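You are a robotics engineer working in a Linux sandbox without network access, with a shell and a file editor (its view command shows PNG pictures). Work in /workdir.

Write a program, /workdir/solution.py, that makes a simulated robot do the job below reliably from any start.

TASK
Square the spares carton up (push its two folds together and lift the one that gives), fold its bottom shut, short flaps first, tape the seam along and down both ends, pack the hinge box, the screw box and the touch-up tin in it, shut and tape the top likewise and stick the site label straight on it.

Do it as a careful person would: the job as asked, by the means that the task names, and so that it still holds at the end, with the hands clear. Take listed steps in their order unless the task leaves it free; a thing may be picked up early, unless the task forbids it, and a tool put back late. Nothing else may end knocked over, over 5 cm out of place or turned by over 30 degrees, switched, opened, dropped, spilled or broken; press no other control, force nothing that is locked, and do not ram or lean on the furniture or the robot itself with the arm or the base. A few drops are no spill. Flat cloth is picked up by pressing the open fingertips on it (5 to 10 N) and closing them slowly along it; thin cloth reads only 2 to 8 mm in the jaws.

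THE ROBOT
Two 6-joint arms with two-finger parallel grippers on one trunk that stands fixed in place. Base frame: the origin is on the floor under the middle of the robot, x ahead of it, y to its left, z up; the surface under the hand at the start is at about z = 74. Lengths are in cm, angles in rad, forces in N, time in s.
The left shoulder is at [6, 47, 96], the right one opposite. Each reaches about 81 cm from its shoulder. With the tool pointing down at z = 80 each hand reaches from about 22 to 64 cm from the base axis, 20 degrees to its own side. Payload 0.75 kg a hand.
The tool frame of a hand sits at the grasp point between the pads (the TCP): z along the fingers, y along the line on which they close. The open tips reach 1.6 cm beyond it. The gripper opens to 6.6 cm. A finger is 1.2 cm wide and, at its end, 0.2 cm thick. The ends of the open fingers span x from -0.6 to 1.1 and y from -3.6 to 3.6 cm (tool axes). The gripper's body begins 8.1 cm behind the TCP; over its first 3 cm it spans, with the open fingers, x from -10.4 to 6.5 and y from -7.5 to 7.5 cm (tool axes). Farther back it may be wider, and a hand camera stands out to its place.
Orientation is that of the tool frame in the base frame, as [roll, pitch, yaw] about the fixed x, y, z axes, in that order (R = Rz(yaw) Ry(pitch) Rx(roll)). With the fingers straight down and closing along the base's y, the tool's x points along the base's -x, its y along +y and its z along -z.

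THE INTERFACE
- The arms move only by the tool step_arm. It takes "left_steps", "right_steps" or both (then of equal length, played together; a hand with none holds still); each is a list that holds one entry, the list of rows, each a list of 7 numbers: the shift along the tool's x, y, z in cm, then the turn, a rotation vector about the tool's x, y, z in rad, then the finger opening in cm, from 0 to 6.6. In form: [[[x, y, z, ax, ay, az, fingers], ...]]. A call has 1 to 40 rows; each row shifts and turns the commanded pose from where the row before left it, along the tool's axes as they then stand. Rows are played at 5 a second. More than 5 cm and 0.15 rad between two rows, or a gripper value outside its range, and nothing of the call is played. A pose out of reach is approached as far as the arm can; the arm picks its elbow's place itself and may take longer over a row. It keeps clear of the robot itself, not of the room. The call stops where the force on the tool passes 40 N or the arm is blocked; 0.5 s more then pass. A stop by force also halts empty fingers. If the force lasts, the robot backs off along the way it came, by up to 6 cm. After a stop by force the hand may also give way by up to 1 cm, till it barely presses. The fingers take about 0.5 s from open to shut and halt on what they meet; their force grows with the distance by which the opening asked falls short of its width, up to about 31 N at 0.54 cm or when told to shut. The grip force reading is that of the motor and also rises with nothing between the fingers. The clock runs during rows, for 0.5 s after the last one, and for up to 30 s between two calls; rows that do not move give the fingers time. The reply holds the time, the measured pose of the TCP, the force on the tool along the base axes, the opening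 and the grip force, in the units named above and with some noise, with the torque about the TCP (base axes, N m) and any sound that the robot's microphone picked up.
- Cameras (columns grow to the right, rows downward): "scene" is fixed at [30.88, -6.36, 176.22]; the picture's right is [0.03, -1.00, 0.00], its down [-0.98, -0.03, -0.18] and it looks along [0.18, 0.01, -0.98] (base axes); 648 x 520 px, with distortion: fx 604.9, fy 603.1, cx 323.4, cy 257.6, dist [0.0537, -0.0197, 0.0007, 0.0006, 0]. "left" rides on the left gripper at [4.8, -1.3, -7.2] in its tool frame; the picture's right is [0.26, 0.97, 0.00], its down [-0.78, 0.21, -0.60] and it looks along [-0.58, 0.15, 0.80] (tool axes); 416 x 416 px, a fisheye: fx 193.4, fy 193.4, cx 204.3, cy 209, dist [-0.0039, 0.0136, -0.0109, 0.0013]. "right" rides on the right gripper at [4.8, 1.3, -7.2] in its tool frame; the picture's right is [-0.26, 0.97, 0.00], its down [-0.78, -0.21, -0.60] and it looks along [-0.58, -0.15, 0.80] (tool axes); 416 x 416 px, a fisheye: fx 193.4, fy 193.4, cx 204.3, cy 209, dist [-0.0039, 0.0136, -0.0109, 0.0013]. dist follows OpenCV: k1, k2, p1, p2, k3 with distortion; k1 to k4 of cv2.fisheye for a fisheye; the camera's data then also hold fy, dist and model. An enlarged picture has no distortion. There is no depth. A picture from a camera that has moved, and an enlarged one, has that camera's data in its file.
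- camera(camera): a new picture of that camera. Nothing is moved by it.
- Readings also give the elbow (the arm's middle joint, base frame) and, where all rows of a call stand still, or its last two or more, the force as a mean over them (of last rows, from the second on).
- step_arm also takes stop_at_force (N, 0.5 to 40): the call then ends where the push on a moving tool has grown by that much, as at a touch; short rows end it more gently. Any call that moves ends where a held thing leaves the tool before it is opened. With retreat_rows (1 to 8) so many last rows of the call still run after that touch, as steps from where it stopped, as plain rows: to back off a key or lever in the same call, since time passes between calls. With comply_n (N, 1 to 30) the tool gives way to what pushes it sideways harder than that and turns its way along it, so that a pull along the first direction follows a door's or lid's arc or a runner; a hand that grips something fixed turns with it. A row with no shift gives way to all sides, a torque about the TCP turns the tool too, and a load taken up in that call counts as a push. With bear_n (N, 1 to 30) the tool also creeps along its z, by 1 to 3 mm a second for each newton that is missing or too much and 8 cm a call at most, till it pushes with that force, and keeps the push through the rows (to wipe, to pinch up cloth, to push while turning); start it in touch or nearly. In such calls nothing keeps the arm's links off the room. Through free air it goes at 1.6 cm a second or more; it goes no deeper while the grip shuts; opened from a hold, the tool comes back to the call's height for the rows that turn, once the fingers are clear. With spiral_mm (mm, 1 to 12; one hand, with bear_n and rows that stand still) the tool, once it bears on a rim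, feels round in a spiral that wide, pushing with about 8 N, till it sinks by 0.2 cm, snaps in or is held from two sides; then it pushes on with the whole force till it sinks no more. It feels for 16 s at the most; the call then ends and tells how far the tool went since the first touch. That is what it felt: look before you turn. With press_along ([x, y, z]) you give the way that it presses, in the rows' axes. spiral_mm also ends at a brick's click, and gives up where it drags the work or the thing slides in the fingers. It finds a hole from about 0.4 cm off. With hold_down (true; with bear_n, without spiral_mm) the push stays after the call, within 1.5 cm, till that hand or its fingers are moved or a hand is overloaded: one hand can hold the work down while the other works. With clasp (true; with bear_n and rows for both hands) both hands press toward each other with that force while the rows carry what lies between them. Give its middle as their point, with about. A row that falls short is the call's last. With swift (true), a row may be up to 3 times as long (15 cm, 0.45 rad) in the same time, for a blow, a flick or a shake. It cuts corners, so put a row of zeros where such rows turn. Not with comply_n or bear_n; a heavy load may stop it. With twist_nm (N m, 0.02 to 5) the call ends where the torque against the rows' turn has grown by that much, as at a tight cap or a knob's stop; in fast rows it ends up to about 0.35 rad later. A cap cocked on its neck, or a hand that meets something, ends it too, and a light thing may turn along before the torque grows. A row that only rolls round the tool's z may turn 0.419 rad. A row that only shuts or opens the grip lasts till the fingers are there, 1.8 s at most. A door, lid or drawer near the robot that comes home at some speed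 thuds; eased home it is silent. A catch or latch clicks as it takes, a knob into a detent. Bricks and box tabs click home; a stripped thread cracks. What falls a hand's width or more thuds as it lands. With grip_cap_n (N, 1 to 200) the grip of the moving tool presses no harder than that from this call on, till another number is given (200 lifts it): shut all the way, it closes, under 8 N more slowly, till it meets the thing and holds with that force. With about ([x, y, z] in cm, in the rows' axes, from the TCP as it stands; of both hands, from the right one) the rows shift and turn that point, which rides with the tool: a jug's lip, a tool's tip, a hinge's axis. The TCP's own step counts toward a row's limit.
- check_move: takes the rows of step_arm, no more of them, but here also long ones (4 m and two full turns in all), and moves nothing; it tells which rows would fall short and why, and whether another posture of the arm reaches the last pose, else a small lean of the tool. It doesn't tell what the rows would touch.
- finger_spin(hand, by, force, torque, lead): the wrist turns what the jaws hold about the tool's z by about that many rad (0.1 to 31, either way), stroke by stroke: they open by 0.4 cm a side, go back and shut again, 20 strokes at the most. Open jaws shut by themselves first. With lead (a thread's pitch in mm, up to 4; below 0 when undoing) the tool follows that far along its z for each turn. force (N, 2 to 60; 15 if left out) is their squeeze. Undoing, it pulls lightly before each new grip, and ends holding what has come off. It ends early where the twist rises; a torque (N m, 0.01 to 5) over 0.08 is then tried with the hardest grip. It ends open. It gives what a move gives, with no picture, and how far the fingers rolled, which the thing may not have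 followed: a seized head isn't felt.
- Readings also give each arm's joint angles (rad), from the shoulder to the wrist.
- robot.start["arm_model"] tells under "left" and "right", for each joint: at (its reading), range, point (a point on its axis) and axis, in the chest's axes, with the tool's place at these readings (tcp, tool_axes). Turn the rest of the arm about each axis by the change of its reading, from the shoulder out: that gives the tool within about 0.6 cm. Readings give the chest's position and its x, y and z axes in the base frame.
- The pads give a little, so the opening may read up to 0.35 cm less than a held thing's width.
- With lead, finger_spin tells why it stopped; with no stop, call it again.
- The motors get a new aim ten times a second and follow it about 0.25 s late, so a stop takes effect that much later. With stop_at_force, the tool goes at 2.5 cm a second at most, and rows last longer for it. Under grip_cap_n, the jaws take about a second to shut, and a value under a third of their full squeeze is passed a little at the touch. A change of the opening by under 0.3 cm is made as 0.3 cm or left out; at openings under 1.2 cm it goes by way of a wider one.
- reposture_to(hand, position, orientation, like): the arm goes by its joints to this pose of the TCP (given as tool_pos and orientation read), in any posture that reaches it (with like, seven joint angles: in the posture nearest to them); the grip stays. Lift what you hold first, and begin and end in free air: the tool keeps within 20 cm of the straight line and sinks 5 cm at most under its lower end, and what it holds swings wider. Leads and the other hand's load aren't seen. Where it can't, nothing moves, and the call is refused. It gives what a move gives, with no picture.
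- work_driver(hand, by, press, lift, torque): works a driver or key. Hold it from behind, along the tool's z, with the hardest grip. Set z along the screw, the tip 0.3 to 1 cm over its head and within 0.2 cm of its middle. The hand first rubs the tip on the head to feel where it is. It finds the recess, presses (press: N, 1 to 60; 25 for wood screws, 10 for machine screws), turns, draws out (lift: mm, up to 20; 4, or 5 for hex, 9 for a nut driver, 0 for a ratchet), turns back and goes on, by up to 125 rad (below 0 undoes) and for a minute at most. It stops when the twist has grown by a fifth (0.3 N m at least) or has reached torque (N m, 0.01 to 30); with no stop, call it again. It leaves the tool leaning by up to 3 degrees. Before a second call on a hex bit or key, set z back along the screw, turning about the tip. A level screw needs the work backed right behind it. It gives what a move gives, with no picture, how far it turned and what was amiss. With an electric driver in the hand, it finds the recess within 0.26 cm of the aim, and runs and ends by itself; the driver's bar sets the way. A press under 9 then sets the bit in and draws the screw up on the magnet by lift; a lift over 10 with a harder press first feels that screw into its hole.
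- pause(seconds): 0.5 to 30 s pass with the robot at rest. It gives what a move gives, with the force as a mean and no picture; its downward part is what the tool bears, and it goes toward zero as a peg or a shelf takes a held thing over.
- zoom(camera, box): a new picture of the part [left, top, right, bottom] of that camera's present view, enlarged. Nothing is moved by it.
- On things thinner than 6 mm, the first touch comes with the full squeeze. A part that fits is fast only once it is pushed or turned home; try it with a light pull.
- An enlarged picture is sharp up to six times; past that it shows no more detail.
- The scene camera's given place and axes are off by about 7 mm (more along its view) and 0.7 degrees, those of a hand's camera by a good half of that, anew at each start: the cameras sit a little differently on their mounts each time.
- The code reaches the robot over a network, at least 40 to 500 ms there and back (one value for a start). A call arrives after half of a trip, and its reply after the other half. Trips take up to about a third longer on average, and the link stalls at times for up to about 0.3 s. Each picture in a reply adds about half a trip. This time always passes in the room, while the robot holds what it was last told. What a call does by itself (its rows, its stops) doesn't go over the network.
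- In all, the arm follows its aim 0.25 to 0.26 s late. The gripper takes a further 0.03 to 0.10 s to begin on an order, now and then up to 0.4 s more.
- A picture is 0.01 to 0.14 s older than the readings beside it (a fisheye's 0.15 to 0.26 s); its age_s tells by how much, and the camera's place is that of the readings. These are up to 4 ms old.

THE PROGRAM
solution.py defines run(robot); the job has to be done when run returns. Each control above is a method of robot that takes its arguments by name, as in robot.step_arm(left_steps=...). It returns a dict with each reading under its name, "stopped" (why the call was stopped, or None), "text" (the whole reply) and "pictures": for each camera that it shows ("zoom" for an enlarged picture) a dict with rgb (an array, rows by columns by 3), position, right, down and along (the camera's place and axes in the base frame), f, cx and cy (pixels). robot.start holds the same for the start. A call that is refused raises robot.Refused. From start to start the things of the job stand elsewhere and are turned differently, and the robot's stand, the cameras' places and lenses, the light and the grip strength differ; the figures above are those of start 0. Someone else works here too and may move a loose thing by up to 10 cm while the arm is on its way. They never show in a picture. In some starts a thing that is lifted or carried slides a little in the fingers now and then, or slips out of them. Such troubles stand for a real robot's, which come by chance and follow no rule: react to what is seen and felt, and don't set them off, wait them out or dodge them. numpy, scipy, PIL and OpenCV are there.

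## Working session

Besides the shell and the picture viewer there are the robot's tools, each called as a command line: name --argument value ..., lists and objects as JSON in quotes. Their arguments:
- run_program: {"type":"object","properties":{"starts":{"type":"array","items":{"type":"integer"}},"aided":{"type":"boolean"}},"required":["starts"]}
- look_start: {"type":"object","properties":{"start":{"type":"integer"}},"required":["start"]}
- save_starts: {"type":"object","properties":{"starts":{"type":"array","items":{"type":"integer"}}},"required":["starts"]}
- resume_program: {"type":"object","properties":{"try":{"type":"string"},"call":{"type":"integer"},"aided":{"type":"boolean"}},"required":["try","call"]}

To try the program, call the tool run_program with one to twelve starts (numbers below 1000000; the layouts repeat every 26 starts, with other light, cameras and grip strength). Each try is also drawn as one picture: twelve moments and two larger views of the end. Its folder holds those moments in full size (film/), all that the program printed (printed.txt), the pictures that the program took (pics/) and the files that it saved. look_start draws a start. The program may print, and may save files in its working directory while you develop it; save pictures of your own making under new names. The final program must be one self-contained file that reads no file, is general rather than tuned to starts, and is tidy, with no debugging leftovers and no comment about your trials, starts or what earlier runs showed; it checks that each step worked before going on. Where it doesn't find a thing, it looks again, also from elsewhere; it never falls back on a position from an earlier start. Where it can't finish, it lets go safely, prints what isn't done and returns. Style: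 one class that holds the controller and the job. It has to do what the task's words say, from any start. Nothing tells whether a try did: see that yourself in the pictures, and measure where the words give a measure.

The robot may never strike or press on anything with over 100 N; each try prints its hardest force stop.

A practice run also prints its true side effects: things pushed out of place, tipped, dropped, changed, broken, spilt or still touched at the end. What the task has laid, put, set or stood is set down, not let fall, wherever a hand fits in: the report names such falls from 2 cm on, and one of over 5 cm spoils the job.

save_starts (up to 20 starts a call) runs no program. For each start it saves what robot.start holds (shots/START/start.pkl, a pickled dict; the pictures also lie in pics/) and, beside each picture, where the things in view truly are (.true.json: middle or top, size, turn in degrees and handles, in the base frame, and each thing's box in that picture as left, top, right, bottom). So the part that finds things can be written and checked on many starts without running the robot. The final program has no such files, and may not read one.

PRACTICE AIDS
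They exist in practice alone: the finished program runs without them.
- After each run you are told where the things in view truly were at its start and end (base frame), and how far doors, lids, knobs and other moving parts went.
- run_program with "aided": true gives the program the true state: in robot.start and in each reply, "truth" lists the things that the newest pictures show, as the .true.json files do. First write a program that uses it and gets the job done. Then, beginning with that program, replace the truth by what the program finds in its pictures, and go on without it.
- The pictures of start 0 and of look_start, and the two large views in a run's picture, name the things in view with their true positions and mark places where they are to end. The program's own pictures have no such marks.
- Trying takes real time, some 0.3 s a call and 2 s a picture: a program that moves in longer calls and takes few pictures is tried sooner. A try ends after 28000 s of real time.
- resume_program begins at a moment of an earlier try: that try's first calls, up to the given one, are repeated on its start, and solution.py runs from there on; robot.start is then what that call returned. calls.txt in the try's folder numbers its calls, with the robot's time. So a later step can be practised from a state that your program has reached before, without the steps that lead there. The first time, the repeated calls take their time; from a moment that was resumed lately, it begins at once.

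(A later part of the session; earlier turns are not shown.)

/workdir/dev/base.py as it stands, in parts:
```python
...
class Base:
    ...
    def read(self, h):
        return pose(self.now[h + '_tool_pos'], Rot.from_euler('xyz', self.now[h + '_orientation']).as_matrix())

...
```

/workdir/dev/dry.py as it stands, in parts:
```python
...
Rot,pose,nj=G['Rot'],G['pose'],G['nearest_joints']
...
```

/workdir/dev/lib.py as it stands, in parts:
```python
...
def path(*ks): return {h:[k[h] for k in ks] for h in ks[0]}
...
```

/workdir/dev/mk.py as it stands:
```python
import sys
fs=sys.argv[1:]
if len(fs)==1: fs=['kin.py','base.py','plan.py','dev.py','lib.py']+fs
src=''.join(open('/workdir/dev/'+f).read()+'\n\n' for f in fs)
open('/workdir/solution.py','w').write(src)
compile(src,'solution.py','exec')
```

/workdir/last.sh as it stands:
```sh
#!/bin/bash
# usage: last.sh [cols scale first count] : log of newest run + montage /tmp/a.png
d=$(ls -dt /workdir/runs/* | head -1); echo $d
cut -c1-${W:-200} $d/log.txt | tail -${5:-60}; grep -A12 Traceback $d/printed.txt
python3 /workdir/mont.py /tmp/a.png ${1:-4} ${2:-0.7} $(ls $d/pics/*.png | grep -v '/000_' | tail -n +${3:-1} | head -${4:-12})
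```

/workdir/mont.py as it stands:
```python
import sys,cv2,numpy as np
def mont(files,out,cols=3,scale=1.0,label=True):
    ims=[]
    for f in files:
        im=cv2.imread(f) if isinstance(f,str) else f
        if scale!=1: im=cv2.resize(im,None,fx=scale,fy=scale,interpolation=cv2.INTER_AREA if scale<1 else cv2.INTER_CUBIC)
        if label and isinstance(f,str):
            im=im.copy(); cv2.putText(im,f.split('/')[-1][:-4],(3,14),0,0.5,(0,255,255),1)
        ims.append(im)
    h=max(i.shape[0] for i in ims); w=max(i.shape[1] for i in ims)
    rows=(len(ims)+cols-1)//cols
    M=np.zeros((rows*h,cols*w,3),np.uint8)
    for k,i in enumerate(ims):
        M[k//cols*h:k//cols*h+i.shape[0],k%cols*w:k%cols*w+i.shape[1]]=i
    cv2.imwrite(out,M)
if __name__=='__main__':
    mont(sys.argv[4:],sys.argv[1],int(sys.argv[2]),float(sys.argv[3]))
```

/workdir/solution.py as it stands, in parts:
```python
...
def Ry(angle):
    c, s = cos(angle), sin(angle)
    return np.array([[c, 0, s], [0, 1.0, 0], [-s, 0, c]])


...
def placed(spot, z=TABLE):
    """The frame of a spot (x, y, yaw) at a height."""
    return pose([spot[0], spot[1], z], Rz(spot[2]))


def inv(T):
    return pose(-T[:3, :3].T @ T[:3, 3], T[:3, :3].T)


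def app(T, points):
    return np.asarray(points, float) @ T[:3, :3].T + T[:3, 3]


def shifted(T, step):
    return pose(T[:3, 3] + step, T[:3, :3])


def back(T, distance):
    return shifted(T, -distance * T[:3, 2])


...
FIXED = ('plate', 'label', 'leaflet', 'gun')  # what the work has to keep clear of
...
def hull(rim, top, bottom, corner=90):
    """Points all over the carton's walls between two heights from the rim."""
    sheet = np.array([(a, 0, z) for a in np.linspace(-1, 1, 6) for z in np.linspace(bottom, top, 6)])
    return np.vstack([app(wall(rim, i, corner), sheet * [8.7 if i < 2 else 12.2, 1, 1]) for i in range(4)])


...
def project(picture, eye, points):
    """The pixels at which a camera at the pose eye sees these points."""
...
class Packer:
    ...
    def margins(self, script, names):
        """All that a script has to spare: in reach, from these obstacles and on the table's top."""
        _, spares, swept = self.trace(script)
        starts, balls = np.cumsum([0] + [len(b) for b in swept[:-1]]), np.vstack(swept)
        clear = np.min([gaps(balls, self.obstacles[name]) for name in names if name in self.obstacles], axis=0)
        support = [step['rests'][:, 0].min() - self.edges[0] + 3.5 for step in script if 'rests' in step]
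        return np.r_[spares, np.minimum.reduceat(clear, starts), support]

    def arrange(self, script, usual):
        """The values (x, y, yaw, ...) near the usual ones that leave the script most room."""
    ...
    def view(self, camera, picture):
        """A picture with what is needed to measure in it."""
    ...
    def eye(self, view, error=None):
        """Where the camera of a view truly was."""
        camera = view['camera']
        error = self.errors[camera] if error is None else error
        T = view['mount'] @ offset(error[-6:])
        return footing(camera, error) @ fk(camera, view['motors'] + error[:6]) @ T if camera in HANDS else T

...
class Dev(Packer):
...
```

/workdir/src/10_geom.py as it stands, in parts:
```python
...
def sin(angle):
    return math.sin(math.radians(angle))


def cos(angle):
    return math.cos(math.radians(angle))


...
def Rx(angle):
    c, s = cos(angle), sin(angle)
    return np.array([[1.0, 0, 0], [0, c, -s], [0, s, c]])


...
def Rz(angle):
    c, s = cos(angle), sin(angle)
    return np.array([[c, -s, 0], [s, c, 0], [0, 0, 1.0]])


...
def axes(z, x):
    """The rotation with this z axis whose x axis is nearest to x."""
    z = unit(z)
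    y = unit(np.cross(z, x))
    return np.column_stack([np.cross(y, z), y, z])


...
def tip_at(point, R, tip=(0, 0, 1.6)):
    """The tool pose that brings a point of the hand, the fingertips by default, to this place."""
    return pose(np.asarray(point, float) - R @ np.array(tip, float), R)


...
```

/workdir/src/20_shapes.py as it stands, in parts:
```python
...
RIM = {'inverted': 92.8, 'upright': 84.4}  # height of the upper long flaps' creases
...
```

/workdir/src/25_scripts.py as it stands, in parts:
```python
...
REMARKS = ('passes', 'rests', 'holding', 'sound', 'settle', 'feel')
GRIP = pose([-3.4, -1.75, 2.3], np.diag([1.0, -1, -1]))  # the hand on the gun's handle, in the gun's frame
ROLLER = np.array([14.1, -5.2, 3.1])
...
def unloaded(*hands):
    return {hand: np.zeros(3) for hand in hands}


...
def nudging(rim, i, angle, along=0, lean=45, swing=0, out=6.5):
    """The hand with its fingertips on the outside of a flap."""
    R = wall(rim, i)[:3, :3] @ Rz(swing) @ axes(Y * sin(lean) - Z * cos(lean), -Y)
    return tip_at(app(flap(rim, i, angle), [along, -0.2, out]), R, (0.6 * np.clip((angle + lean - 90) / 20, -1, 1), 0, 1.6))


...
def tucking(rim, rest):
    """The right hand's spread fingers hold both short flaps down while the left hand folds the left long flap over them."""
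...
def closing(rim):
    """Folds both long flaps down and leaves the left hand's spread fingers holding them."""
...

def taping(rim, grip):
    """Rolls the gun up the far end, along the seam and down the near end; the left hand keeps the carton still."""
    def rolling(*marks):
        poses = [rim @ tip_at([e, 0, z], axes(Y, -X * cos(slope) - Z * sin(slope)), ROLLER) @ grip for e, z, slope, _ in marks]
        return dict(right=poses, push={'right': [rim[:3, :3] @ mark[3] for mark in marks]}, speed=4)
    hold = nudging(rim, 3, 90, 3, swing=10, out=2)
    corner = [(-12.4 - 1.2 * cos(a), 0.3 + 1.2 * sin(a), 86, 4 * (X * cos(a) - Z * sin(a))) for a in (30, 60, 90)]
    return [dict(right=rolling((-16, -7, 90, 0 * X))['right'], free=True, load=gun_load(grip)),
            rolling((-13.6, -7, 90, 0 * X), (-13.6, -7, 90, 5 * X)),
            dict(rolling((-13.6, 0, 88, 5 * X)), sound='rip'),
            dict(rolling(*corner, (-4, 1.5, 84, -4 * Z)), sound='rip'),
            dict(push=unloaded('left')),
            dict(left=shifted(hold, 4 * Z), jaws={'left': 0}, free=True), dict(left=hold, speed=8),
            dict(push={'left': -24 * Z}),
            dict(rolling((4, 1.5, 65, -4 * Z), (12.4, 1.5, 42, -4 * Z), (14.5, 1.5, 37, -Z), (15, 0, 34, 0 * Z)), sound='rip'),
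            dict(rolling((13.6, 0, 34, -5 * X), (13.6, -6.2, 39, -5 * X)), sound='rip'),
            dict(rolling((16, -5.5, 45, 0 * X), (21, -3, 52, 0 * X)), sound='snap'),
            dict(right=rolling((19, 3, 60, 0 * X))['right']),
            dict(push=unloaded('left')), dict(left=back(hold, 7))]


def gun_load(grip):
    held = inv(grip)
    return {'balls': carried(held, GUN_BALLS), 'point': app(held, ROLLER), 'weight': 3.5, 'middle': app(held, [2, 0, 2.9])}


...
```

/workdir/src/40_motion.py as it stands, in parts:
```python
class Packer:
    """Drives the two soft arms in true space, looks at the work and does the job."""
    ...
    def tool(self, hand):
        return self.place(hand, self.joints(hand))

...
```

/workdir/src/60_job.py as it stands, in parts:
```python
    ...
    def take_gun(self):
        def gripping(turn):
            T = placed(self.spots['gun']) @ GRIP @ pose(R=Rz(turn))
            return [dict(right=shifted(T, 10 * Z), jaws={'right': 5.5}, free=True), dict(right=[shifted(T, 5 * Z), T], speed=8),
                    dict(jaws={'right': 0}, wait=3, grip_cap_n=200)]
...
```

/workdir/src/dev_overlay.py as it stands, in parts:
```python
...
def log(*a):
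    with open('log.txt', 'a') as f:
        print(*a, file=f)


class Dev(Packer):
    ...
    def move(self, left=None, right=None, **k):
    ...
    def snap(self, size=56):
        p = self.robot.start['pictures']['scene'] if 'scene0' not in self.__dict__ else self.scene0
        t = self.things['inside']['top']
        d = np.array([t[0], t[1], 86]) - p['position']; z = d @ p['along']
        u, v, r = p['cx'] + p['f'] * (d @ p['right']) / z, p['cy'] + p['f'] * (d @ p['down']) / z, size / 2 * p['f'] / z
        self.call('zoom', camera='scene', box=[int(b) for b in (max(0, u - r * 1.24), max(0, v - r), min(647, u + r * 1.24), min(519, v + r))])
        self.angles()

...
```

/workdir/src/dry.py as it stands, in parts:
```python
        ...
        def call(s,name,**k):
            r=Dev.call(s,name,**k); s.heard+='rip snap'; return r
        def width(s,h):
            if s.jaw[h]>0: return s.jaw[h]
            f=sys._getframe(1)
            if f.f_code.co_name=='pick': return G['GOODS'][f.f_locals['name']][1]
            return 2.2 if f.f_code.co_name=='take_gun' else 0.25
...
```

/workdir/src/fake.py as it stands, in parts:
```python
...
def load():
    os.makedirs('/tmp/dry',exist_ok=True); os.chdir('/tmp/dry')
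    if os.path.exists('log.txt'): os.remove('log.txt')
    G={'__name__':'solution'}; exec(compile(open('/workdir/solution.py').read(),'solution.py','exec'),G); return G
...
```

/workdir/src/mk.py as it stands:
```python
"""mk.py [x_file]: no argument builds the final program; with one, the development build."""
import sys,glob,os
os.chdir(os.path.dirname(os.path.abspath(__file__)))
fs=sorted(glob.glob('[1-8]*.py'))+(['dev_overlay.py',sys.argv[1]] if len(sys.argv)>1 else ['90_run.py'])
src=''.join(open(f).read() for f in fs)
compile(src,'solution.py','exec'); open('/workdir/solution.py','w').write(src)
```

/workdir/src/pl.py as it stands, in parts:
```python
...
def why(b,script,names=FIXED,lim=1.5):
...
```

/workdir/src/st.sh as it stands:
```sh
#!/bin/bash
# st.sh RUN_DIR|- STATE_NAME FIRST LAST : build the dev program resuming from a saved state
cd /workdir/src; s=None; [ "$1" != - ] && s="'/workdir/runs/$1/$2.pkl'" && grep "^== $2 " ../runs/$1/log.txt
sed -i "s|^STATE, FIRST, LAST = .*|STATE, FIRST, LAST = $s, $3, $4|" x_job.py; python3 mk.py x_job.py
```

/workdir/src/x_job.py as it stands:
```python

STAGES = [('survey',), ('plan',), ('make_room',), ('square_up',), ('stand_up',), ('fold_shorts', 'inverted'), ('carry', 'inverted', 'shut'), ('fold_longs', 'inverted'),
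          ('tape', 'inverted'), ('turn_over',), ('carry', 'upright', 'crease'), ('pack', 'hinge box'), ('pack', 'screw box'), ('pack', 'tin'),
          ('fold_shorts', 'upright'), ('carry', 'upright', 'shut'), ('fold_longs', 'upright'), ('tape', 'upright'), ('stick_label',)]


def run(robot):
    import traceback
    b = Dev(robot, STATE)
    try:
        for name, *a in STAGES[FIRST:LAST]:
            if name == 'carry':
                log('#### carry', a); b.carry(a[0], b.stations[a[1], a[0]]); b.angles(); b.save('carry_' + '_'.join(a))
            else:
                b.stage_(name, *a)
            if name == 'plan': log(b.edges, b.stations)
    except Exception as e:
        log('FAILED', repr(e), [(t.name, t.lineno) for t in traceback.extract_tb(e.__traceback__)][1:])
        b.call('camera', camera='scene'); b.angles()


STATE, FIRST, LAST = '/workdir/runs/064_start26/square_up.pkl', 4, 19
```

View /tmp/a.png

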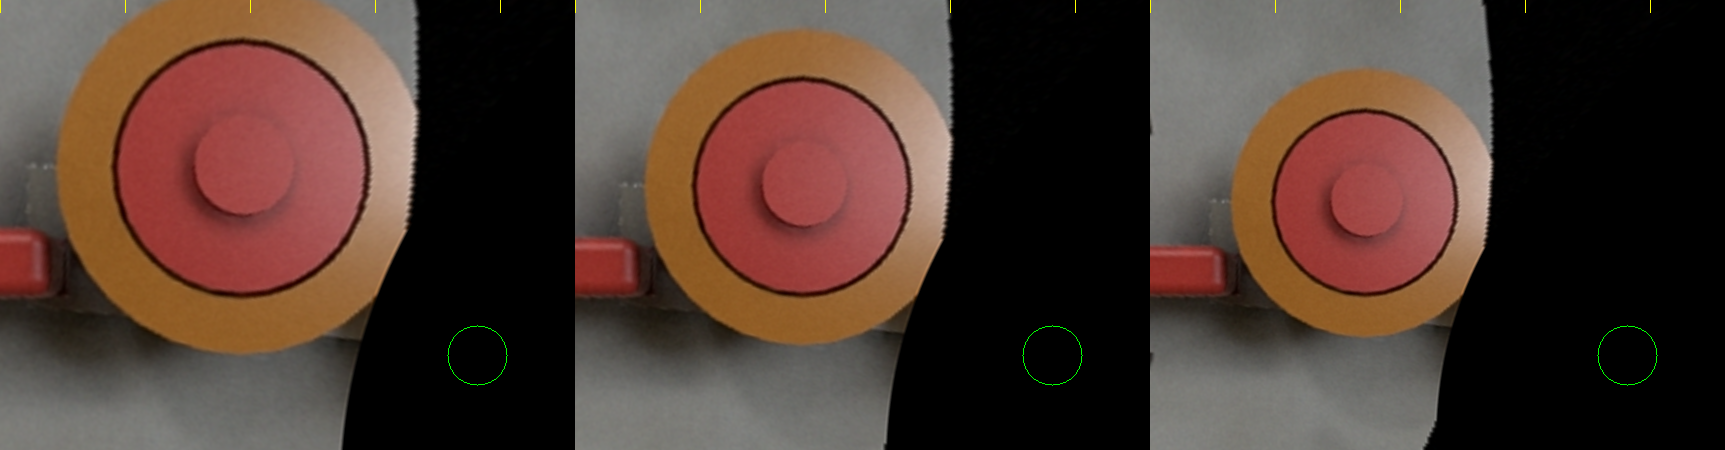

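```bash
cd /workdir/src && python3 - <<'E'
import pickle,glob,sys,cv2,numpy as np
sys.path.insert(0,'/workdir')
import solution as S
b=S.Dev(None,'/workdir/runs/069_start26/behind.pkl')
G=S.placed((51.5,-52.8,5.8)); ims=[]
for f in sorted(glob.glob('/workdir/runs/061_start26/dump/*right*')):
    d=pickle.load(open(f,'rb')); b.now=d['now']
    v=b.view('right',d['pic']); eye=b.eye(v)
    c=S.project(d['pic'],eye,S.app(G,[[12,-4,3]]))[0]
    if not (10<c[0]<406 and 10<c[1]<406): continue
    xs=np.arange(-4,19,0.06); ys=np.arange(8,-10,-0.06)
    P=np.stack([*np.meshgrid(xs,ys),np.full((len(ys),len(xs)),3.)],-1)
    px=S.project(d['pic'],eye,S.app(G,P)).astype(np.float32)
    im=cv2.remap(d['pic']['rgb'],px[...,0],px[...,1],cv2.INTER_CUBIC)
    cv2.circle(im,(int((14.1+4)/.06),int((8+5.2)/.06)),20,(0,255,0),1)
    print(f[-14:],S.app(S.inv(G),eye[:3,3]).round(0)); ims.append(im)
cv2.imwrite('/tmp/a.png',np.hstack(ims[-4:])[...,::-1])
E
```

```text
0031_right.pkl [-23.  36.  40.]
0033_right.pkl [-11.  44.  29.]
0035_right.pkl [ 1.  2. 37.]
0041_right.pkl [-7. 22. 25.]
0045_right.pkl [ 1. 34. 38.]
0047_right.pkl [-10.  48.  24.]
0049_right.pkl [-6.  2. 33.]
```

View /tmp/a.png

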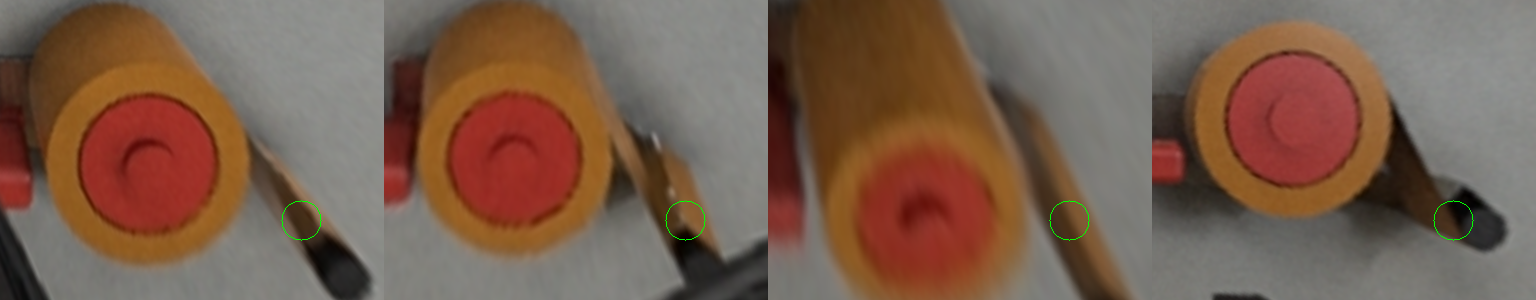

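```bash
cd /workdir/src && cat > x_tape.py <<'E'
def run(robot):
    b = Dev(robot, '/workdir/runs/069_start26/behind.pkl')
    b.scene0 = pickle.load(open('/workdir/runs/064_start26/dump/0144_scene.pkl', 'rb'))['pic']
    rim = placed(b.spots['inverted'], RIM['inverted']); grip = b.grip_on_gun
    def go(e, z, slope, F, c=0):
        b.heard = ''
        T = rim @ tip_at([e, c, z], axes(Y, -X * cos(slope) - Z * sin(slope)), ROLLER) @ grip
        Packer.move(b, right=T, push={'right': rim[:3, :3] @ F}, speed=4)
        log(e, z, slope, F, app(inv(rim) @ b.tool('right') @ inv(grip), ROLLER).round(1), b.width('right'), b.heard)
    for slope in (94, 98, 102, 106):
        go(-13.6, -5, slope, 0 * X)
        for f in (2, 4, 6):
            go(-13.6, -5, slope, f * X)
            if b.heard: break
        if b.heard: break
    f = 5
    for z in (-6, -7, -8, -4, -3, -2, -1, 0): go(-13.6, z, slope, f * X)
    go(-13.8, 2.3, slope, 0 * X); go(-11.6, 2.5, 90, 0 * X); go(-11.6, 1.6, 90, -4 * Z)
    for e in range(-11, -3): go(e, 1.5, 85, -4 * Z)
    b.snap(40)
E
python3 mk.py x_tape.py
```

```text
(no output)
```

resume_program --try "069_start26" --call 196 --aided true

```text
start 26: the program ran to its end; ended at 489 s after 32 calls; force stops 0; side effects: site carton back bottom is still touched; site carton front bottom is still touched; site tape gun is still touched; picture: runs/070_start26/film.png
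truly, at the start (base frame, cm): spares carton middle [50.0, -11.5, 74.2], turned -90.0 degrees; hinge box middle [45.9, 22.0, 75.8], turned -91.0 degrees; spares carton inside top [45.5, -11.5, 82.8], turned -90.0 degrees; screw box middle [46.3, 9.3, 75.9], turned -115.0 degrees; touch-up tin middle [33.6, 8.6, 76.0], turned -113.0 degrees; site label middle [60.5, 13.0, 81.5], turned -90.0 degrees; spares carton back bottom flap middle [40.6, -28.5, 75.2], turned to 0.0 degrees (shut 90.0, open 0.0); spares carton back wall middle [50.0, -28.5, 75.2], turned to 178.0 degrees (shut 90.0, open 0.0); spares carton front bottom flap middle [40.6, -11.5, 74.2], turned to 0.0 degrees (shut 90.0, open 0.0); spares carton left bottom flap middle [41.0, -8.0, 74.9], turned to 0.0 degrees (shut 90.0, open 0.0); spares carton left wall middle [50.0, -8.0, 74.9], turned to 2.0 degrees (shut 90.0, open 0.0); spares carton back top flap middle [59.4, -28.5, 75.2], turned to 0.0 degrees (shut 90.0, open 0.0); spares carton front top flap middle [59.4, -11.5, 74.2], turned to 0.0 degrees (shut 90.0, open 0.0); spares carton left top flap middle [59.0, -8.0, 74.9], turned to 0.0 degrees (shut 90.0, open 0.0); label feeder middle [63.1, 13.0, 77.7], turned -90.0 degrees; red tape gun middle [50.9, -53.3, 76.9], turned 5.0 degrees
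truly, at the end (base frame, cm): spares carton middle [39.3, -21.2, 87.6], turned -23.0 degrees; hinge box middle [46.6, 26.4, 75.8], turned 0.0 degrees; spares carton inside top [42.7, -13.3, 92.1], turned -23.0 degrees; screw box middle [60.2, 26.4, 75.9], turned -90.0 degrees; site label middle [60.5, 13.0, 81.5], turned -90.0 degrees; spares carton left bottom flap middle [35.7, -10.4, 92.3], turned to 90.0 degrees (shut 90.0, open 0.0); red tape gun middle [50.3, -16.7, 108.7], turned -6.0 degrees; spares carton back bottom flap middle [45.0, -9.5, 92.7], turned to 90.3 degrees (shut 90.0, open 0.0); spares carton front bottom flap middle [41.0, -17.3, 92.7], turned to 90.3 degrees (shut 90.0, open 0.0); spares carton left wall middle [31.8, -8.5, 87.6], turned to 87.9 degrees (shut 90.0, open 0.0); spares carton back wall middle [46.7, -5.5, 87.6], turned to 92.1 degrees (shut 90.0, open 0.0); spares carton right bottom flap middle [50.3, -16.4, 92.3], turned to 90.0 degrees (shut 90.0, open 0.0); spares carton left top flap middle [31.9, -8.5, 78.6], turned to 0.1 degrees (shut 90.0, open 0.0); spares carton back top flap middle [46.8, -5.4, 78.3], turned to -1.1 degrees (shut 90.0, open 0.0); spares carton right wall middle [54.2, -18.2, 87.6], turned to 87.9 degrees (shut 90.0, open 0.0); label feeder middle [63.1, 13.0, 77.7], turned -90.0 degrees
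truly, parts that move: spares carton back bottom flap turns from 90 (shut) to 0 (open) degrees: 0 at the start, 0 to 90.3 on the way, 90.3 at the end; spares carton back wall turns from 90 (shut) to 0 (open) degrees: 178 at the start, 92.1 to 178 on the way, 92.1 at the end; spares carton front bottom flap turns from 90 (shut) to 0 (open) degrees: 0 at the start, 0 to 90.3 on the way, 90.3 at the end; spares carton left bottom flap turns from 90 (shut) to 0 (open) degrees: 0 at the start, 0 to 90 on the way, 90 at the end; spares carton left wall turns from 90 (shut) to 0 (open) degrees: 2 at the start, 2 to 87.9 on the way, 87.9 at the end; spares carton back top flap turns from 90 (shut) to 0 (open) degrees: 0 at the start, -1.6 to 0 on the way, -1.1 at the end; spares carton front top flap turns from 90 (shut) to 0 (open) degrees: 0 at the start, 0 to 4.5 on the way, 3.9 at the end; spares carton left top flap turns from 90 (shut) to 0 (open) degrees: 0 at the start, 0 to 0.1 on the way, 0.1 at the end
```

```bash
cd /workdir && W=150 ./last.sh 2 1 2 3 100 | grep -v NOTE
```

```text
/workdir/runs/070_start26
-13.6 -5 94 [0. 0. 0.] [-13.8   0.2  -5.2] 2.18 
-13.6 -5 94 [2. 0. 0.] [-13.6   0.2  -5.1] 2.18 
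-13.6 -5 94 [4. 0. 0.] [-13.5   0.3  -5.1] 2.18 
-13.6 -5 94 [6. 0. 0.] [-13.4   0.3  -5.2] 2.18 
-13.6 -5 98 [0. 0. 0.] [-13.8   0.3  -5. ] 2.18 
-13.6 -5 98 [2. 0. 0.] [-13.5   0.3  -5. ] 2.18 
-13.6 -5 98 [4. 0. 0.] [-13.5   0.4  -5. ] 2.18 
-13.6 -5 98 [6. 0. 0.] [-13.5   0.3  -5. ] 2.18 
-13.6 -5 102 [0. 0. 0.] [-13.8   0.3  -4.9] 2.18 
-13.6 -5 102 [2. 0. 0.] [-13.5   0.3  -4.8] 2.18 
-13.6 -5 102 [4. 0. 0.] [-13.5   0.2  -4.8] 2.18 
-13.6 -5 102 [6. 0. 0.] [-13.5   0.2  -4.8] 2.18 heard: rip
-13.6 -6 102 [5. 0. 0.] [-13.5   0.2  -5.7] 2.18 
-13.6 -7 102 [5. 0. 0.] [-13.5   0.2  -7. ] 2.18 
-13.6 -8 102 [5. 0. 0.] [-13.5   0.2  -7.9] 2.18 
-13.6 -4 102 [5. 0. 0.] [-13.5   0.2  -4.2] 2.18 
-13.6 -3 102 [5. 0. 0.] [-13.5   0.2  -3.3] 2.18 
-13.6 -2 102 [5. 0. 0.] [-13.5   0.2  -2.3] 2.18 
-13.6 -1 102 [5. 0. 0.] [-13.5   0.2  -1.4] 2.18 
-13.6 0 102 [5. 0. 0.] [-13.5   0.2  -0.4] 2.18 
-13.8 2.3 102 [0. 0. 0.] [-14.    0.3   2. ] 2.18 
-11.6 2.5 90 [0. 0. 0.] [-11.7   0.2   2.3] 2.18 
-11.6 1.6 90 [-0. -0. -4.] [-11.8   0.2   1.5] 2.18 heard: snap, rip
-11 1.5 85 [-0. -0. -4.] [-11.7   0.4   1.4] 2.18 
-10 1.5 85 [-0. -0. -4.] [-10.7   0.4   1.5] 2.18 
-9 1.5 85 [-0. -0. -4.] [-9.5  0.4  1.5] 2.18 
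-8 1.5 85 [-0. -0. -4.] [-8.5  0.4  1.5] 2.18 heard: rip
-7 1.5 85 [-0. -0. -4.] [-7.5  0.4  1.5] 2.18 heard: rip
-6 1.5 85 [-0. -0. -4.] [-6.5  0.4  1.5] 2.18 
-5 1.5 85 [-0. -0. -4.] [-5.5  0.4  1.5] 2.18 heard: rip
-4 1.5 85 [-0. -0. -4.] [-4.5  0.4  1.5] 2.18 
       T bbf=90 fbf=90 lbf=90 rbf=90 btf=-1 ftf=4 ltf=0 bw=92 lw=88 rw=88 | spares [39.3, -21.2, 87.6] y-23.0 t90 | inside [42.7, -13.3, 92.1] y-23.0 Traceback (most recent call last):
  File "/workdir/mont.py", line 17, in <module>
    mont(sys.argv[4:],sys.argv[1],int(sys.argv[2]),float(sys.argv[3]))
    ~~~~^^^^^^^^^^^^^^^^^^^^^^^^^^^^^^^^^^^^^^^^^^^^^^^^^^^^^^^^^^^^^^
  File "/workdir/mont.py", line 10, in mont
    h=max(i.shape[0] for i in ims); w=max(i.shape[1] for i in ims)
ValueError: max() iterable argument is empty
```

```bash
cd /workdir/src && cat > x_tape.py <<'E'
def run(robot):
    b = Dev(robot, '/workdir/runs/069_start26/behind.pkl')
    b.scene0 = pickle.load(open('/workdir/runs/064_start26/dump/0144_scene.pkl', 'rb'))['pic']
    rim = placed(b.spots['inverted'], RIM['inverted']); grip = b.grip_on_gun
    def go(e, z, slope, F, c=0, yaw=0):
        b.heard = ''
        T = rim @ tip_at([e, c, z], Rz(yaw) @ axes(Y, -X * cos(slope) - Z * sin(slope)), ROLLER) @ grip
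        Packer.move(b, right=T, push={'right': rim[:3, :3] @ F}, speed=4)
        if F.any(): log(z, slope, F[0], c, yaw, app(inv(rim) @ b.tool('right') @ inv(grip), ROLLER).round(2), b.width('right'), b.heard)
        return b.heard
    for yaw in (-2, 2, -4, 4, -6, 6):
        go(-14.2, -5, 95, 0 * X, 0, yaw)
        if go(-13.6, -5, 95, 4.5 * X, 0, yaw): break
    for c in (-0.8, 0.8, -1.6, 1.6):
        go(-14.2, -3, 95, 0 * X, c)
        if go(-13.6, -3, 95, 4.5 * X, c): break
    go(-14.2, -1, 108, 0 * X)
    for f in (2, 3, 4, 5, 6, 7):
        if go(-13.6, -1, 108, f * X): break
    b.call('camera', camera='right'); b.snap(40)
E
python3 mk.py x_tape.py
```

```text
(no output)
```

resume_program --try "069_start26" --call 196 --aided true

```text
start 26: the program ran to its end; ended at 475 s after 19 calls; force stops 0; side effects: site carton back bottom is still touched; site carton front bottom is still touched; site tape gun is still touched; picture: runs/071_start26/film.png
truly, at the start (base frame, cm): spares carton middle [50.0, -11.5, 74.2], turned -90.0 degrees; hinge box middle [45.9, 22.0, 75.8], turned -91.0 degrees; spares carton inside top [45.5, -11.5, 82.8], turned -90.0 degrees; screw box middle [46.3, 9.3, 75.9], turned -115.0 degrees; touch-up tin middle [33.6, 8.6, 76.0], turned -113.0 degrees; site label middle [60.5, 13.0, 81.5], turned -90.0 degrees; spares carton back bottom flap middle [40.6, -28.5, 75.2], turned to 0.0 degrees (shut 90.0, open 0.0); spares carton back wall middle [50.0, -28.5, 75.2], turned to 178.0 degrees (shut 90.0, open 0.0); spares carton front bottom flap middle [40.6, -11.5, 74.2], turned to 0.0 degrees (shut 90.0, open 0.0); spares carton left bottom flap middle [41.0, -8.0, 74.9], turned to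 0.0 degrees (shut 90.0, open 0.0); spares carton left wall middle [50.0, -8.0, 74.9], turned to 2.0 degrees (shut 90.0, open 0.0); spares carton back top flap middle [59.4, -28.5, 75.2], turned to 0.0 degrees (shut 90.0, open 0.0); spares carton front top flap middle [59.4, -11.5, 74.2], turned to 0.0 degrees (shut 90.0, open 0.0); spares carton left top flap middle [59.0, -8.0, 74.9], turned to 0.0 degrees (shut 90.0, open 0.0); label feeder middle [63.1, 13.0, 77.7], turned -90.0 degrees; red tape gun middle [50.9, -53.3, 76.9], turned 5.0 degrees
truly, at the end (base frame, cm): spares carton middle [39.3, -21.2, 87.6], turned -23.0 degrees; hinge box middle [46.6, 26.4, 75.8], turned 0.0 degrees; spares carton inside top [42.7, -13.3, 92.1], turned -23.0 degrees; screw box middle [60.2, 26.4, 75.9], turned -90.0 degrees; site label middle [60.5, 13.0, 81.5], turned -90.0 degrees; spares carton left bottom flap middle [35.7, -10.4, 92.3], turned to 90.0 degrees (shut 90.0, open 0.0); red tape gun middle [63.7, -22.1, 103.4], turned 147.0 degrees; spares carton back bottom flap middle [45.0, -9.5, 92.7], turned to 90.3 degrees (shut 90.0, open 0.0); spares carton front bottom flap middle [41.0, -17.3, 92.7], turned to 90.3 degrees (shut 90.0, open 0.0); spares carton left wall middle [31.8, -8.5, 87.6], turned to 87.9 degrees (shut 90.0, open 0.0); spares carton back wall middle [46.7, -5.5, 87.6], turned to 92.1 degrees (shut 90.0, open 0.0); spares carton right bottom flap middle [50.3, -16.4, 92.3], turned to 90.0 degrees (shut 90.0, open 0.0); spares carton left top flap middle [31.9, -8.5, 78.6], turned to 0.1 degrees (shut 90.0, open 0.0); spares carton back top flap middle [46.8, -5.4, 78.3], turned to -1.1 degrees (shut 90.0, open 0.0); spares carton right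 wall middle [54.2, -18.2, 87.6], turned to 87.9 degrees (shut 90.0, open 0.0); carton leaflet middle [84.9, -20.0, 87.3], turned -90.0 degrees
truly, parts that move: spares carton back bottom flap turns from 90 (shut) to 0 (open) degrees: 0 at the start, 0 to 90.3 on the way, 90.3 at the end; spares carton back wall turns from 90 (shut) to 0 (open) degrees: 178 at the start, 92.1 to 178 on the way, 92.1 at the end; spares carton front bottom flap turns from 90 (shut) to 0 (open) degrees: 0 at the start, 0 to 90.3 on the way, 90.3 at the end; spares carton left bottom flap turns from 90 (shut) to 0 (open) degrees: 0 at the start, 0 to 90 on the way, 90 at the end; spares carton left wall turns from 90 (shut) to 0 (open) degrees: 2 at the start, 2 to 87.9 on the way, 87.9 at the end; spares carton back top flap turns from 90 (shut) to 0 (open) degrees: 0 at the start, -1.3 to 0 on the way, -1.1 at the end; spares carton front top flap turns from 90 (shut) to 0 (open) degrees: 0 at the start, 0 to 0 on the way, 0 at the end; spares carton left top flap turns from 90 (shut) to 0 (open) degrees: 0 at the start, 0 to 0.1 on the way, 0.1 at the end
```

```bash
cd /workdir && W=150 ./last.sh 2 1 1 3 100 | grep -v NOTE
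```

```text
/workdir/runs/071_start26
-5 95 4.5 0 -2 [-13.52   0.09  -5.05] 2.18 
-5 95 4.5 0 2 [-13.57   0.22  -5.09] 2.18 heard: rip
-3 95 4.5 -0.8 0 [-13.52  -0.67  -3.14] 2.18 
-3 95 4.5 0.8 0 [-13.45   0.92  -2.99] 2.18 
-3 95 4.5 -1.6 0 [-13.52  -1.48  -3.2 ] 2.18 
-3 95 4.5 1.6 0 [-13.48   1.71  -3.09] 2.18 
-1 108 2.0 0 0 [-13.53  -0.06  -1.25] 2.18 
-1 108 3.0 0 0 [-13.5   -0.02  -1.21] 2.18 
-1 108 4.0 0 0 [-13.51  -0.02  -1.21] 2.18 
-1 108 5.0 0 0 [-13.4   -0.02  -1.11] 2.2 heard: rip
       T bbf=90 fbf=90 lbf=90 rbf=90 btf=-1 ltf=0 bw=92 lw=88 rw=88 | spares [39.3, -21.2, 87.6] y-23.0 t90 | inside [42.7, -13.3, 92.1] y-23.0 tNone
```

```bash
cd /workdir/src && cat pl.py dry.py && python3 - <<'E'
s=open('25_scripts.py').read()
a=s.index('def taping'); b=s.index('def gun_load')
s=s[:a]+'''def taping(rim, grip):
    """Rolls the gun up the far end, along the seam and down the near end; the left hand keeps the carton still."""
    def rolling(*marks):
        poses = [rim @ tip_at([e, 0, z], axes(Y, -X * cos(slope) - Z * sin(slope)), ROLLER) @ grip for e, z, slope, _ in marks]
        return dict(right=poses, push={'right': [rim[:3, :3] @ mark[3] for mark in marks]}, speed=4)
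    hold = nudging(rim, 3, 90, 3, swing=10, out=2)
    return [dict(right=rolling((-16, -6.3, 99, 0 * X))['right'], free=True, load=gun_load(grip)),
            dict(rolling((-13.6, -6.3, 99, 0 * X), (-13.5, -6.3, 99, 7.5 * X), (-13.5, -4.3, 99, 7.5 * X)), sound='rip'),
            dict(rolling((-13.5, 0, 96, 7.5 * X)), sound='rip'),
            rolling((-13.8, 0, 96, 0 * X), (-13.8, 2.3, 94, 0 * X), (-11.6, 2.5, 90, 0 * X)),
            dict(rolling((-11.6, 1.5, 90, -5 * Z), (-4, 1.5, 84, -5 * Z)), sound='rip'),
            dict(push=unloaded('left')),
            dict(left=shifted(hold, 4 * Z), jaws={'left': 0}, free=True), dict(left=hold, speed=8),
            dict(push={'left': -24 * Z}),
            dict(rolling((4, 1.5, 65, -5 * Z), (12, 1.5, 42, -5 * Z)), sound='rip'),
            rolling((12.4, 1.8, 41, 0 * Z), (14.5, 1.8, 37, 0 * Z), (14.8, -0.3, 34, 0 * Z)),
            dict(rolling((13.5, -0.3, 34, -7.5 * X), (13.5, -6.2, 39, -7.5 * X)), sound='rip'),
            dict(rolling((13.8, -6.2, 39, 0 * X), (16, -5.5, 45, 0 * X), (21, -3, 52, 0 * X)), sound='snap'),
            dict(right=rolling((19, 3, 60, 0 * X))['right']),
            dict(push=unloaded('left')), dict(left=back(hold, 7))]


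'''+s[b:]
open('25_scripts.py','w').write(s)
E
python3 mk.py x_job.py; python3 - <<'E'
import sys; sys.path.insert(0,'/workdir')
from solution import *
import solution as S
b=S.Dev(None,'/workdir/runs/068_start26/fold_longs_inverted.pkl')
del b.obstacles['gun']
for p in (-25,-15,0,15,25):
    G=pose([-3.8,-1.75,2.3],np.diag([1.,-1,-1])@Ry(p))
    for st in ('inverted','upright'):
        def sc(spot):
            rim=placed(spot,RIM[st]); return tucking(rim,68)+closing(rim)+taping(rim,G)+[dict(rests=hull(placed(spot),0,0),passes=hull(placed(spot),18,0))]
        at=b.arrange(sc,(42,-11,160))
        print(p,st,at.round(1),b.margins(sc(at),FIXED).min().round(1),b.why(sc(at),1.2))
E
```

```text
exec(open('/workdir/src/vz.py').read())
LAY=pickle.load(open('/workdir/layouts.pkl','rb'))
def bench(i):
    b=Packer(R0(pickle.load(open(f'/workdir/shots/{i}/start.pkl','rb')))); sp,(f,l)=LAY[i]
    if f>35 and i not in (12,13): f=20.7 if i in (16,19) else 24.5
    if i==1: l=48
    b.edges=(min(f,35),l); b.spots=dict(sp)
    for n,s in sp.items(): b.obstacles[n]=bulk(n,s)
    return b
def why(b,script,names=FIXED,lim=1.5):
    out={}
    def put(k,v):
        if v<lim: out[k]=min(out.get(k,9),round(float(v),1))
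    post,_,_=b.trace(script)
    for h in HANDS:
        q=None; jaw=b.jaw[h]; load=b.load[h]
        for n,st in enumerate(script):
            jaw=st.get('jaws',{}).get(h,jaw); ps=st.get(h,[])
            for T in [ps] if isinstance(ps,np.ndarray) else ps:
                load=st.get('load',load); T=inv(footing(h,b.errors[h]))@T
                if st.get('free') or q is None:
                    q=post[n] if norm(b.place(h,post[n])[:3,3]-(footing(h,b.errors[h])@T)[:3,3])<2 else ik(h,T)[0]
                    sg=np.sign(q[4])
                q,r=ik_near(h,T,q); put(f'{h[0]}{n}reach',r+.3); m=q-b.errors[h][:6]; d=np.minimum(m-LIMITS[:,0],LIMITS[:,1]-m)
                put(f'{h[0]}{n}j{d.argmin()+1}',25*d.min()); put(f'{h[0]}{n}sing',sg*20*q[4]-3)
                B=b.balls(h,q,jaw,load)
                for o in names:
                    if o in b.obstacles: g=gaps(B,b.obstacles[o]); put(f'{h[0]}{n}{o}#{g.argmin()}',g.min())
    for n,st in enumerate(script):
        if 'passes' in st:
            for o in names:
                if o in b.obstacles: put(f'c{n}{o}',gap(np.column_stack([st['passes'],0*st['passes'][:,0]]),b.obstacles[o]))
        if 'rests' in st: put(f'rest{n}',st['rests'][:,0].min()-b.edges[0]+3.5)
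    return ' '.join(f'{k}={v}' for k,v in out.items())
"""Whole job on a stand-in robot with perception stubbed: python3 dry.py LAYOUTS (uses ../solution.py dev build)."""
import sys,os,pickle,time,traceback,numpy as np
sys.path.insert(0,'/workdir/src'); import fake
LAY=pickle.load(open('/workdir/layouts.pkl','rb'))
src=compile(open('/workdir/solution.py').read(),'solution.py','exec')
for i in map(int,sys.argv[1:]):
    os.makedirs(f'/tmp/dry/{i}',exist_ok=True); os.chdir(f'/tmp/dry/{i}')
    if os.path.exists('log.txt'): os.remove('log.txt')
    G={'__name__':'solution'}; exec(src,G); Dev=G['Dev']; G['STIFFNESS']=G['STIFFNESS']*1e4; G['TRAIL_UP']=G['TRAIL_UP']*0; G['TRAIL_DOWN']=G['TRAIL_DOWN']*0
    class Dry(Dev):
        def survey(s):
            sp,(f,l)=LAY[i]
            if f>35 and i not in (12,13): f=20.7 if i in (16,19) else 24.5
            if i==1: l=48
            s.edges=(min(f,35),l)
            for n,v in sp.items(): s.note(n,v)
            s.withdraw()
        def look(s,c): return None
        def find(s,n,*a,**k): s.note(n,s.spots[n]); return True
        def call(s,name,**k):
            r=Dev.call(s,name,**k); s.heard+='rip snap'; return r
        def width(s,h):
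            if s.jaw[h]>0: return s.jaw[h]
            f=sys._getframe(1)
            if f.f_code.co_name=='pick': return G['GOODS'][f.f_locals['name']][1]
            return 2.2 if f.f_code.co_name=='take_gun' else 0.25
    if os.path.exists('/workdir/src/dry_extra.py'): exec(open('/workdir/src/dry_extra.py').read())
    G['Dev']=Dry; G['STATE'],G['FIRST'],G['LAST']=None,0,99
    f=fake.Fake(G,pickle.load(open(f'/workdir/shots/{i}/start.pkl','rb'))); t=time.time()
    G['run'](f)
    bad=[l.strip()[:230] for l in open('log.txt') if l.startswith(('FAILED','TROUBLE','  tight'))]
    print(i,round(f.t),'s cpu',round(time.time()-t),*['\n    '+x for x in bad],flush=True)
-25 inverted [ 43.4 -11.  160.4] 1.9 
-25 upright [ 49.1  -9.3 153.8] 1.1 r9reach=1.1
-15 inverted [ 43.4 -11.  160.4] 1.9 
-15 upright [ 43.4 -11.  158.4] 0.4 
0 inverted [ 43.4 -11.  160.4] 1.9 
0 upright [ 43.5 -11.  158.5] 1.1 
15 inverted [ 43.4 -11.  160.4] 1.9 
15 upright [ 43.5 -11.  158.5] 1.1 
25 inverted [ 43.3 -11.3 161.6] 2.0 
25 upright [ 43.9 -11.8 161.6] 1.1 
```

```bash
cd /workdir/src && python3 - <<'E'
s=open('25_scripts.py').read()
s=s.replace("GRIP = pose([-3.4, -1.75, 2.3], np.diag([1.0, -1, -1]))  # the hand on the gun's handle, in the gun's frame","GRIP = pose([-3.8, -1.75, 2.5], Rx(180) @ Ry(22))  # the hand on the gun's handle; aslant, the pads hold it more firmly")
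open('25_scripts.py','w').write(s)
s=open('60_job.py').read()
s=s.replace("T = placed(self.spots['gun']) @ GRIP @ pose(R=Rz(turn))","T = placed(self.spots['gun']) @ pose(GRIP[:3, 3], Rz(turn) @ GRIP[:3, :3])")
open('60_job.py','w').write(s)
E
./st.sh 068_start26 fold_longs_inverted 8 19
```

```text
== fold_longs_inverted call 189 t 430
```

resume_program --try "068_start26" --call 189 --aided true

```text
start 26: the program ran to its end; ended at 445 s after 6 calls; force stops 0; side effects: site carton back bottom is still touched; site carton front bottom is still touched; site tape gun is still touched; site tape gun does not stay where it was left; picture: runs/072_start26/film.png
truly, at the start (base frame, cm): spares carton middle [50.0, -11.5, 74.2], turned -90.0 degrees; hinge box middle [45.9, 22.0, 75.8], turned -91.0 degrees; spares carton inside top [45.5, -11.5, 82.8], turned -90.0 degrees; screw box middle [46.3, 9.3, 75.9], turned -115.0 degrees; touch-up tin middle [33.6, 8.6, 76.0], turned -113.0 degrees; site label middle [60.5, 13.0, 81.5], turned -90.0 degrees; spares carton back bottom flap middle [40.6, -28.5, 75.2], turned to 0.0 degrees (shut 90.0, open 0.0); spares carton back wall middle [50.0, -28.5, 75.2], turned to 178.0 degrees (shut 90.0, open 0.0); spares carton front bottom flap middle [40.6, -11.5, 74.2], turned to 0.0 degrees (shut 90.0, open 0.0); spares carton left bottom flap middle [41.0, -8.0, 74.9], turned to 0.0 degrees (shut 90.0, open 0.0); spares carton left wall middle [50.0, -8.0, 74.9], turned to 2.0 degrees (shut 90.0, open 0.0); spares carton back top flap middle [59.4, -28.5, 75.2], turned to 0.0 degrees (shut 90.0, open 0.0); spares carton front top flap middle [59.4, -11.5, 74.2], turned to 0.0 degrees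 (shut 90.0, open 0.0); spares carton left top flap middle [59.0, -8.0, 74.9], turned to 0.0 degrees (shut 90.0, open 0.0); label feeder middle [63.1, 13.0, 77.7], turned -90.0 degrees; red tape gun middle [50.9, -53.3, 76.9], turned 5.0 degrees
truly, at the end (base frame, cm): spares carton middle [39.3, -21.2, 87.6], turned -23.0 degrees; hinge box middle [46.6, 26.4, 75.8], turned 0.0 degrees; spares carton inside top [42.7, -13.3, 92.1], turned -23.0 degrees; screw box middle [60.2, 26.4, 75.9], turned -90.0 degrees; site label middle [60.5, 13.0, 81.5], turned -90.0 degrees; spares carton left bottom flap middle [35.7, -10.4, 92.3], turned to 90.0 degrees (shut 90.0, open 0.0); red tape gun middle [50.9, -53.3, 90.4], turned 5.0 degrees; spares carton back bottom flap middle [45.0, -9.5, 92.7], turned to 90.3 degrees (shut 90.0, open 0.0); spares carton front bottom flap middle [41.0, -17.3, 92.7], turned to 90.3 degrees (shut 90.0, open 0.0); spares carton left wall middle [31.8, -8.6, 87.6], turned to 87.8 degrees (shut 90.0, open 0.0); spares carton back wall middle [46.7, -5.6, 87.6], turned to 92.2 degrees (shut 90.0, open 0.0); spares carton right bottom flap middle [50.3, -16.4, 92.3], turned to 90.0 degrees (shut 90.0, open 0.0); spares carton left top flap middle [31.8, -8.5, 78.6], turned to 0.1 degrees (shut 90.0, open 0.0); spares carton back top flap middle [46.8, -5.5, 78.3], turned to -1.4 degrees (shut 90.0, open 0.0); spares carton front top flap middle [39.4, -20.9, 78.3], turned to 4.2 degrees (shut 90.0, open 0.0); spares carton right wall middle [54.2, -18.2, 87.6], turned to 87.8 degrees (shut 90.0, open 0.0)
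truly, parts that move: spares carton back bottom flap turns from 90 (shut) to 0 (open) degrees: 0 at the start, 0 to 90.3 on the way, 90.3 at the end; spares carton back wall turns from 90 (shut) to 0 (open) degrees: 178 at the start, 92.2 to 178 on the way, 92.2 at the end; spares carton front bottom flap turns from 90 (shut) to 0 (open) degrees: 0 at the start, 0 to 90.3 on the way, 90.3 at the end; spares carton left bottom flap turns from 90 (shut) to 0 (open) degrees: 0 at the start, 0 to 90 on the way, 90 at the end; spares carton left wall turns from 90 (shut) to 0 (open) degrees: 2 at the start, 2 to 87.8 on the way, 87.8 at the end; spares carton back top flap turns from 90 (shut) to 0 (open) degrees: 0 at the start, -1.6 to 0 on the way, -1.4 at the end; spares carton front top flap turns from 90 (shut) to 0 (open) degrees: 0 at the start, 0 to 4.5 on the way, 4.2 at the end; spares carton left top flap turns from 90 (shut) to 0 (open) degrees: 0 at the start, 0 to 0.1 on the way, 0.1 at the end
```

```bash
cd /workdir && W=190 ./last.sh 3 0.6 1 6 130
```

```text
/workdir/runs/072_start26
#### tape ('inverted',) t=430 cpu=0
[190] hover:1477 R p[ 47.6 -54.7  86.2] e[-0.2  0.2 -0.3] F[-1.  0.  3.] w5.48
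  find gun  share [0.9] [ 51.4 -52.8   5.7] true [ 50.9 -53.3   5. ]
[192] take_gun:1586 R p[ 47.8 -54.9  76.7] e[ 0.  -0.1  0.2] F[-1.  1.  2.] w5.48
[193] take_gun:1586 R p[ 47.8 -55.   76.7] e[ 0.  -0.1  0.2] F[ 1. -1.  4.] w2.18
[194] take_gun:1594 R p[ 47.8 -55.   90.5] e[-0.  -0.1  0. ] F[-0. -1. -8.] w2.18
  tight tape:1608 r9sing=-0.1
FAILED RuntimeError('the work is out of reach') [('stage_', 1761), ('tape', 1608), ('play', 1696), ('play', 1169)]
       T bbf=90 fbf=90 lbf=90 rbf=90 btf=-1 ftf=4 ltf=0 bw=92 lw=88 rw=88 | spares [39.3, -21.2, 87.6] y-23.0 t90 | inside [42.7, -13.3, 92.1] y-23.0 tNone
```

```bash
cd /workdir/src && python3 - <<'E'
import sys; sys.path.insert(0,'/workdir')
from solution import *
import solution as S
b=S.Dev(None,'/workdir/runs/068_start26/fold_longs_inverted.pkl')
del b.obstacles['gun']; b.jaw['right']=0
print(b.stations['shut','inverted'],b.stations['shut','upright'],b.spots['inverted'])
for st in ('inverted','upright'):
  for spot in ((43.1,-12.9,156.5),(43,-11,160),(43,-9,163),(46,-13,160),(40,-13,160),(43,-13,168),(43,-13,150)):
    out=[]
    for p in (-25,-15,0,15,22,30):
        G=pose([-3.8,-1.75,2.5],Rx(180)@Ry(p))
        sc=taping(placed(spot,RIM[st]),G); sc=[{k:v for k,v in s.items() if k!='left'} for s in sc]
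        out.append(b.why(sc,1.5).replace(' ',',') or 'ok')
    print(st[:3],spot,*out,sep=' | ')
E
```

```text
[ 43.36 -11.   160.43] [ 44. -10. 158.] [ 43.13 -12.87 156.5   88.3   90.    90.    90.    90.  ]
inv | (43.1, -12.9, 156.5) | ok | ok | ok | ok | r9sing=-0.1 | ok
inv | (43, -11, 160) | ok | ok | ok | ok | r9sing=1.0 | ok
inv | (43, -9, 163) | ok | ok | ok | ok | ok | r0reach=1.4
inv | (46, -13, 160) | ok | ok | ok | r13sing=1.0 | r9j4=-29.0,r10j4=-30.4,r11j4=-26.4,r12j4=-31.8,r13j4=-47.9 | r0reach=0.8,r3reach=1.1
inv | (40, -13, 160) | ok | ok | ok | ok | r9sing=0.4 | ok
inv | (43, -13, 168) | ok | ok | ok | r13sing=-1.3 | r13sing=1.0 | r0reach=0.2,r2reach=1.2,r3reach=0.7
inv | (43, -13, 150) | ok | ok | ok | r9sing=-0.8 | r9sing=-1.1 | ok
upr | (43.1, -12.9, 156.5) | r11plate#26=-0.8,r12plate#26=-0.8 | ok | ok | ok | ok | r9sing=-2.6
upr | (43, -11, 160) | r11plate#26=-0.8,r12plate#26=-0.8 | ok | ok | ok | ok | r9sing=-1.6
upr | (43, -9, 163) | r11plate#26=-0.7,r12plate#26=-0.8 | ok | ok | ok | ok | r9sing=-0.8
upr | (46, -13, 160) | r11plate#14=-0.6,r12plate#14=-0.6 | ok | ok | ok | ok | r9sing=0.4
upr | (40, -13, 160) | r11plate#26=-0.8,r12plate#26=-0.8,r12plate#24=-1.2 | r12plate#24=-1.2 | r12plate#24=-1.2 | r12plate#24=-1.2 | r12plate#24=-1.2 | r9sing=-2.2,r12plate#24=-1.2
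upr | (43, -13, 168) | r11plate#14=-0.6,r12plate#14=-0.6 | ok | ok | ok | ok | ok
upr | (43, -13, 150) | r11plate#26=-0.8,r12plate#26=-0.8 | ok | ok | ok | r9sing=1.4 | r9sing=-0.1
```

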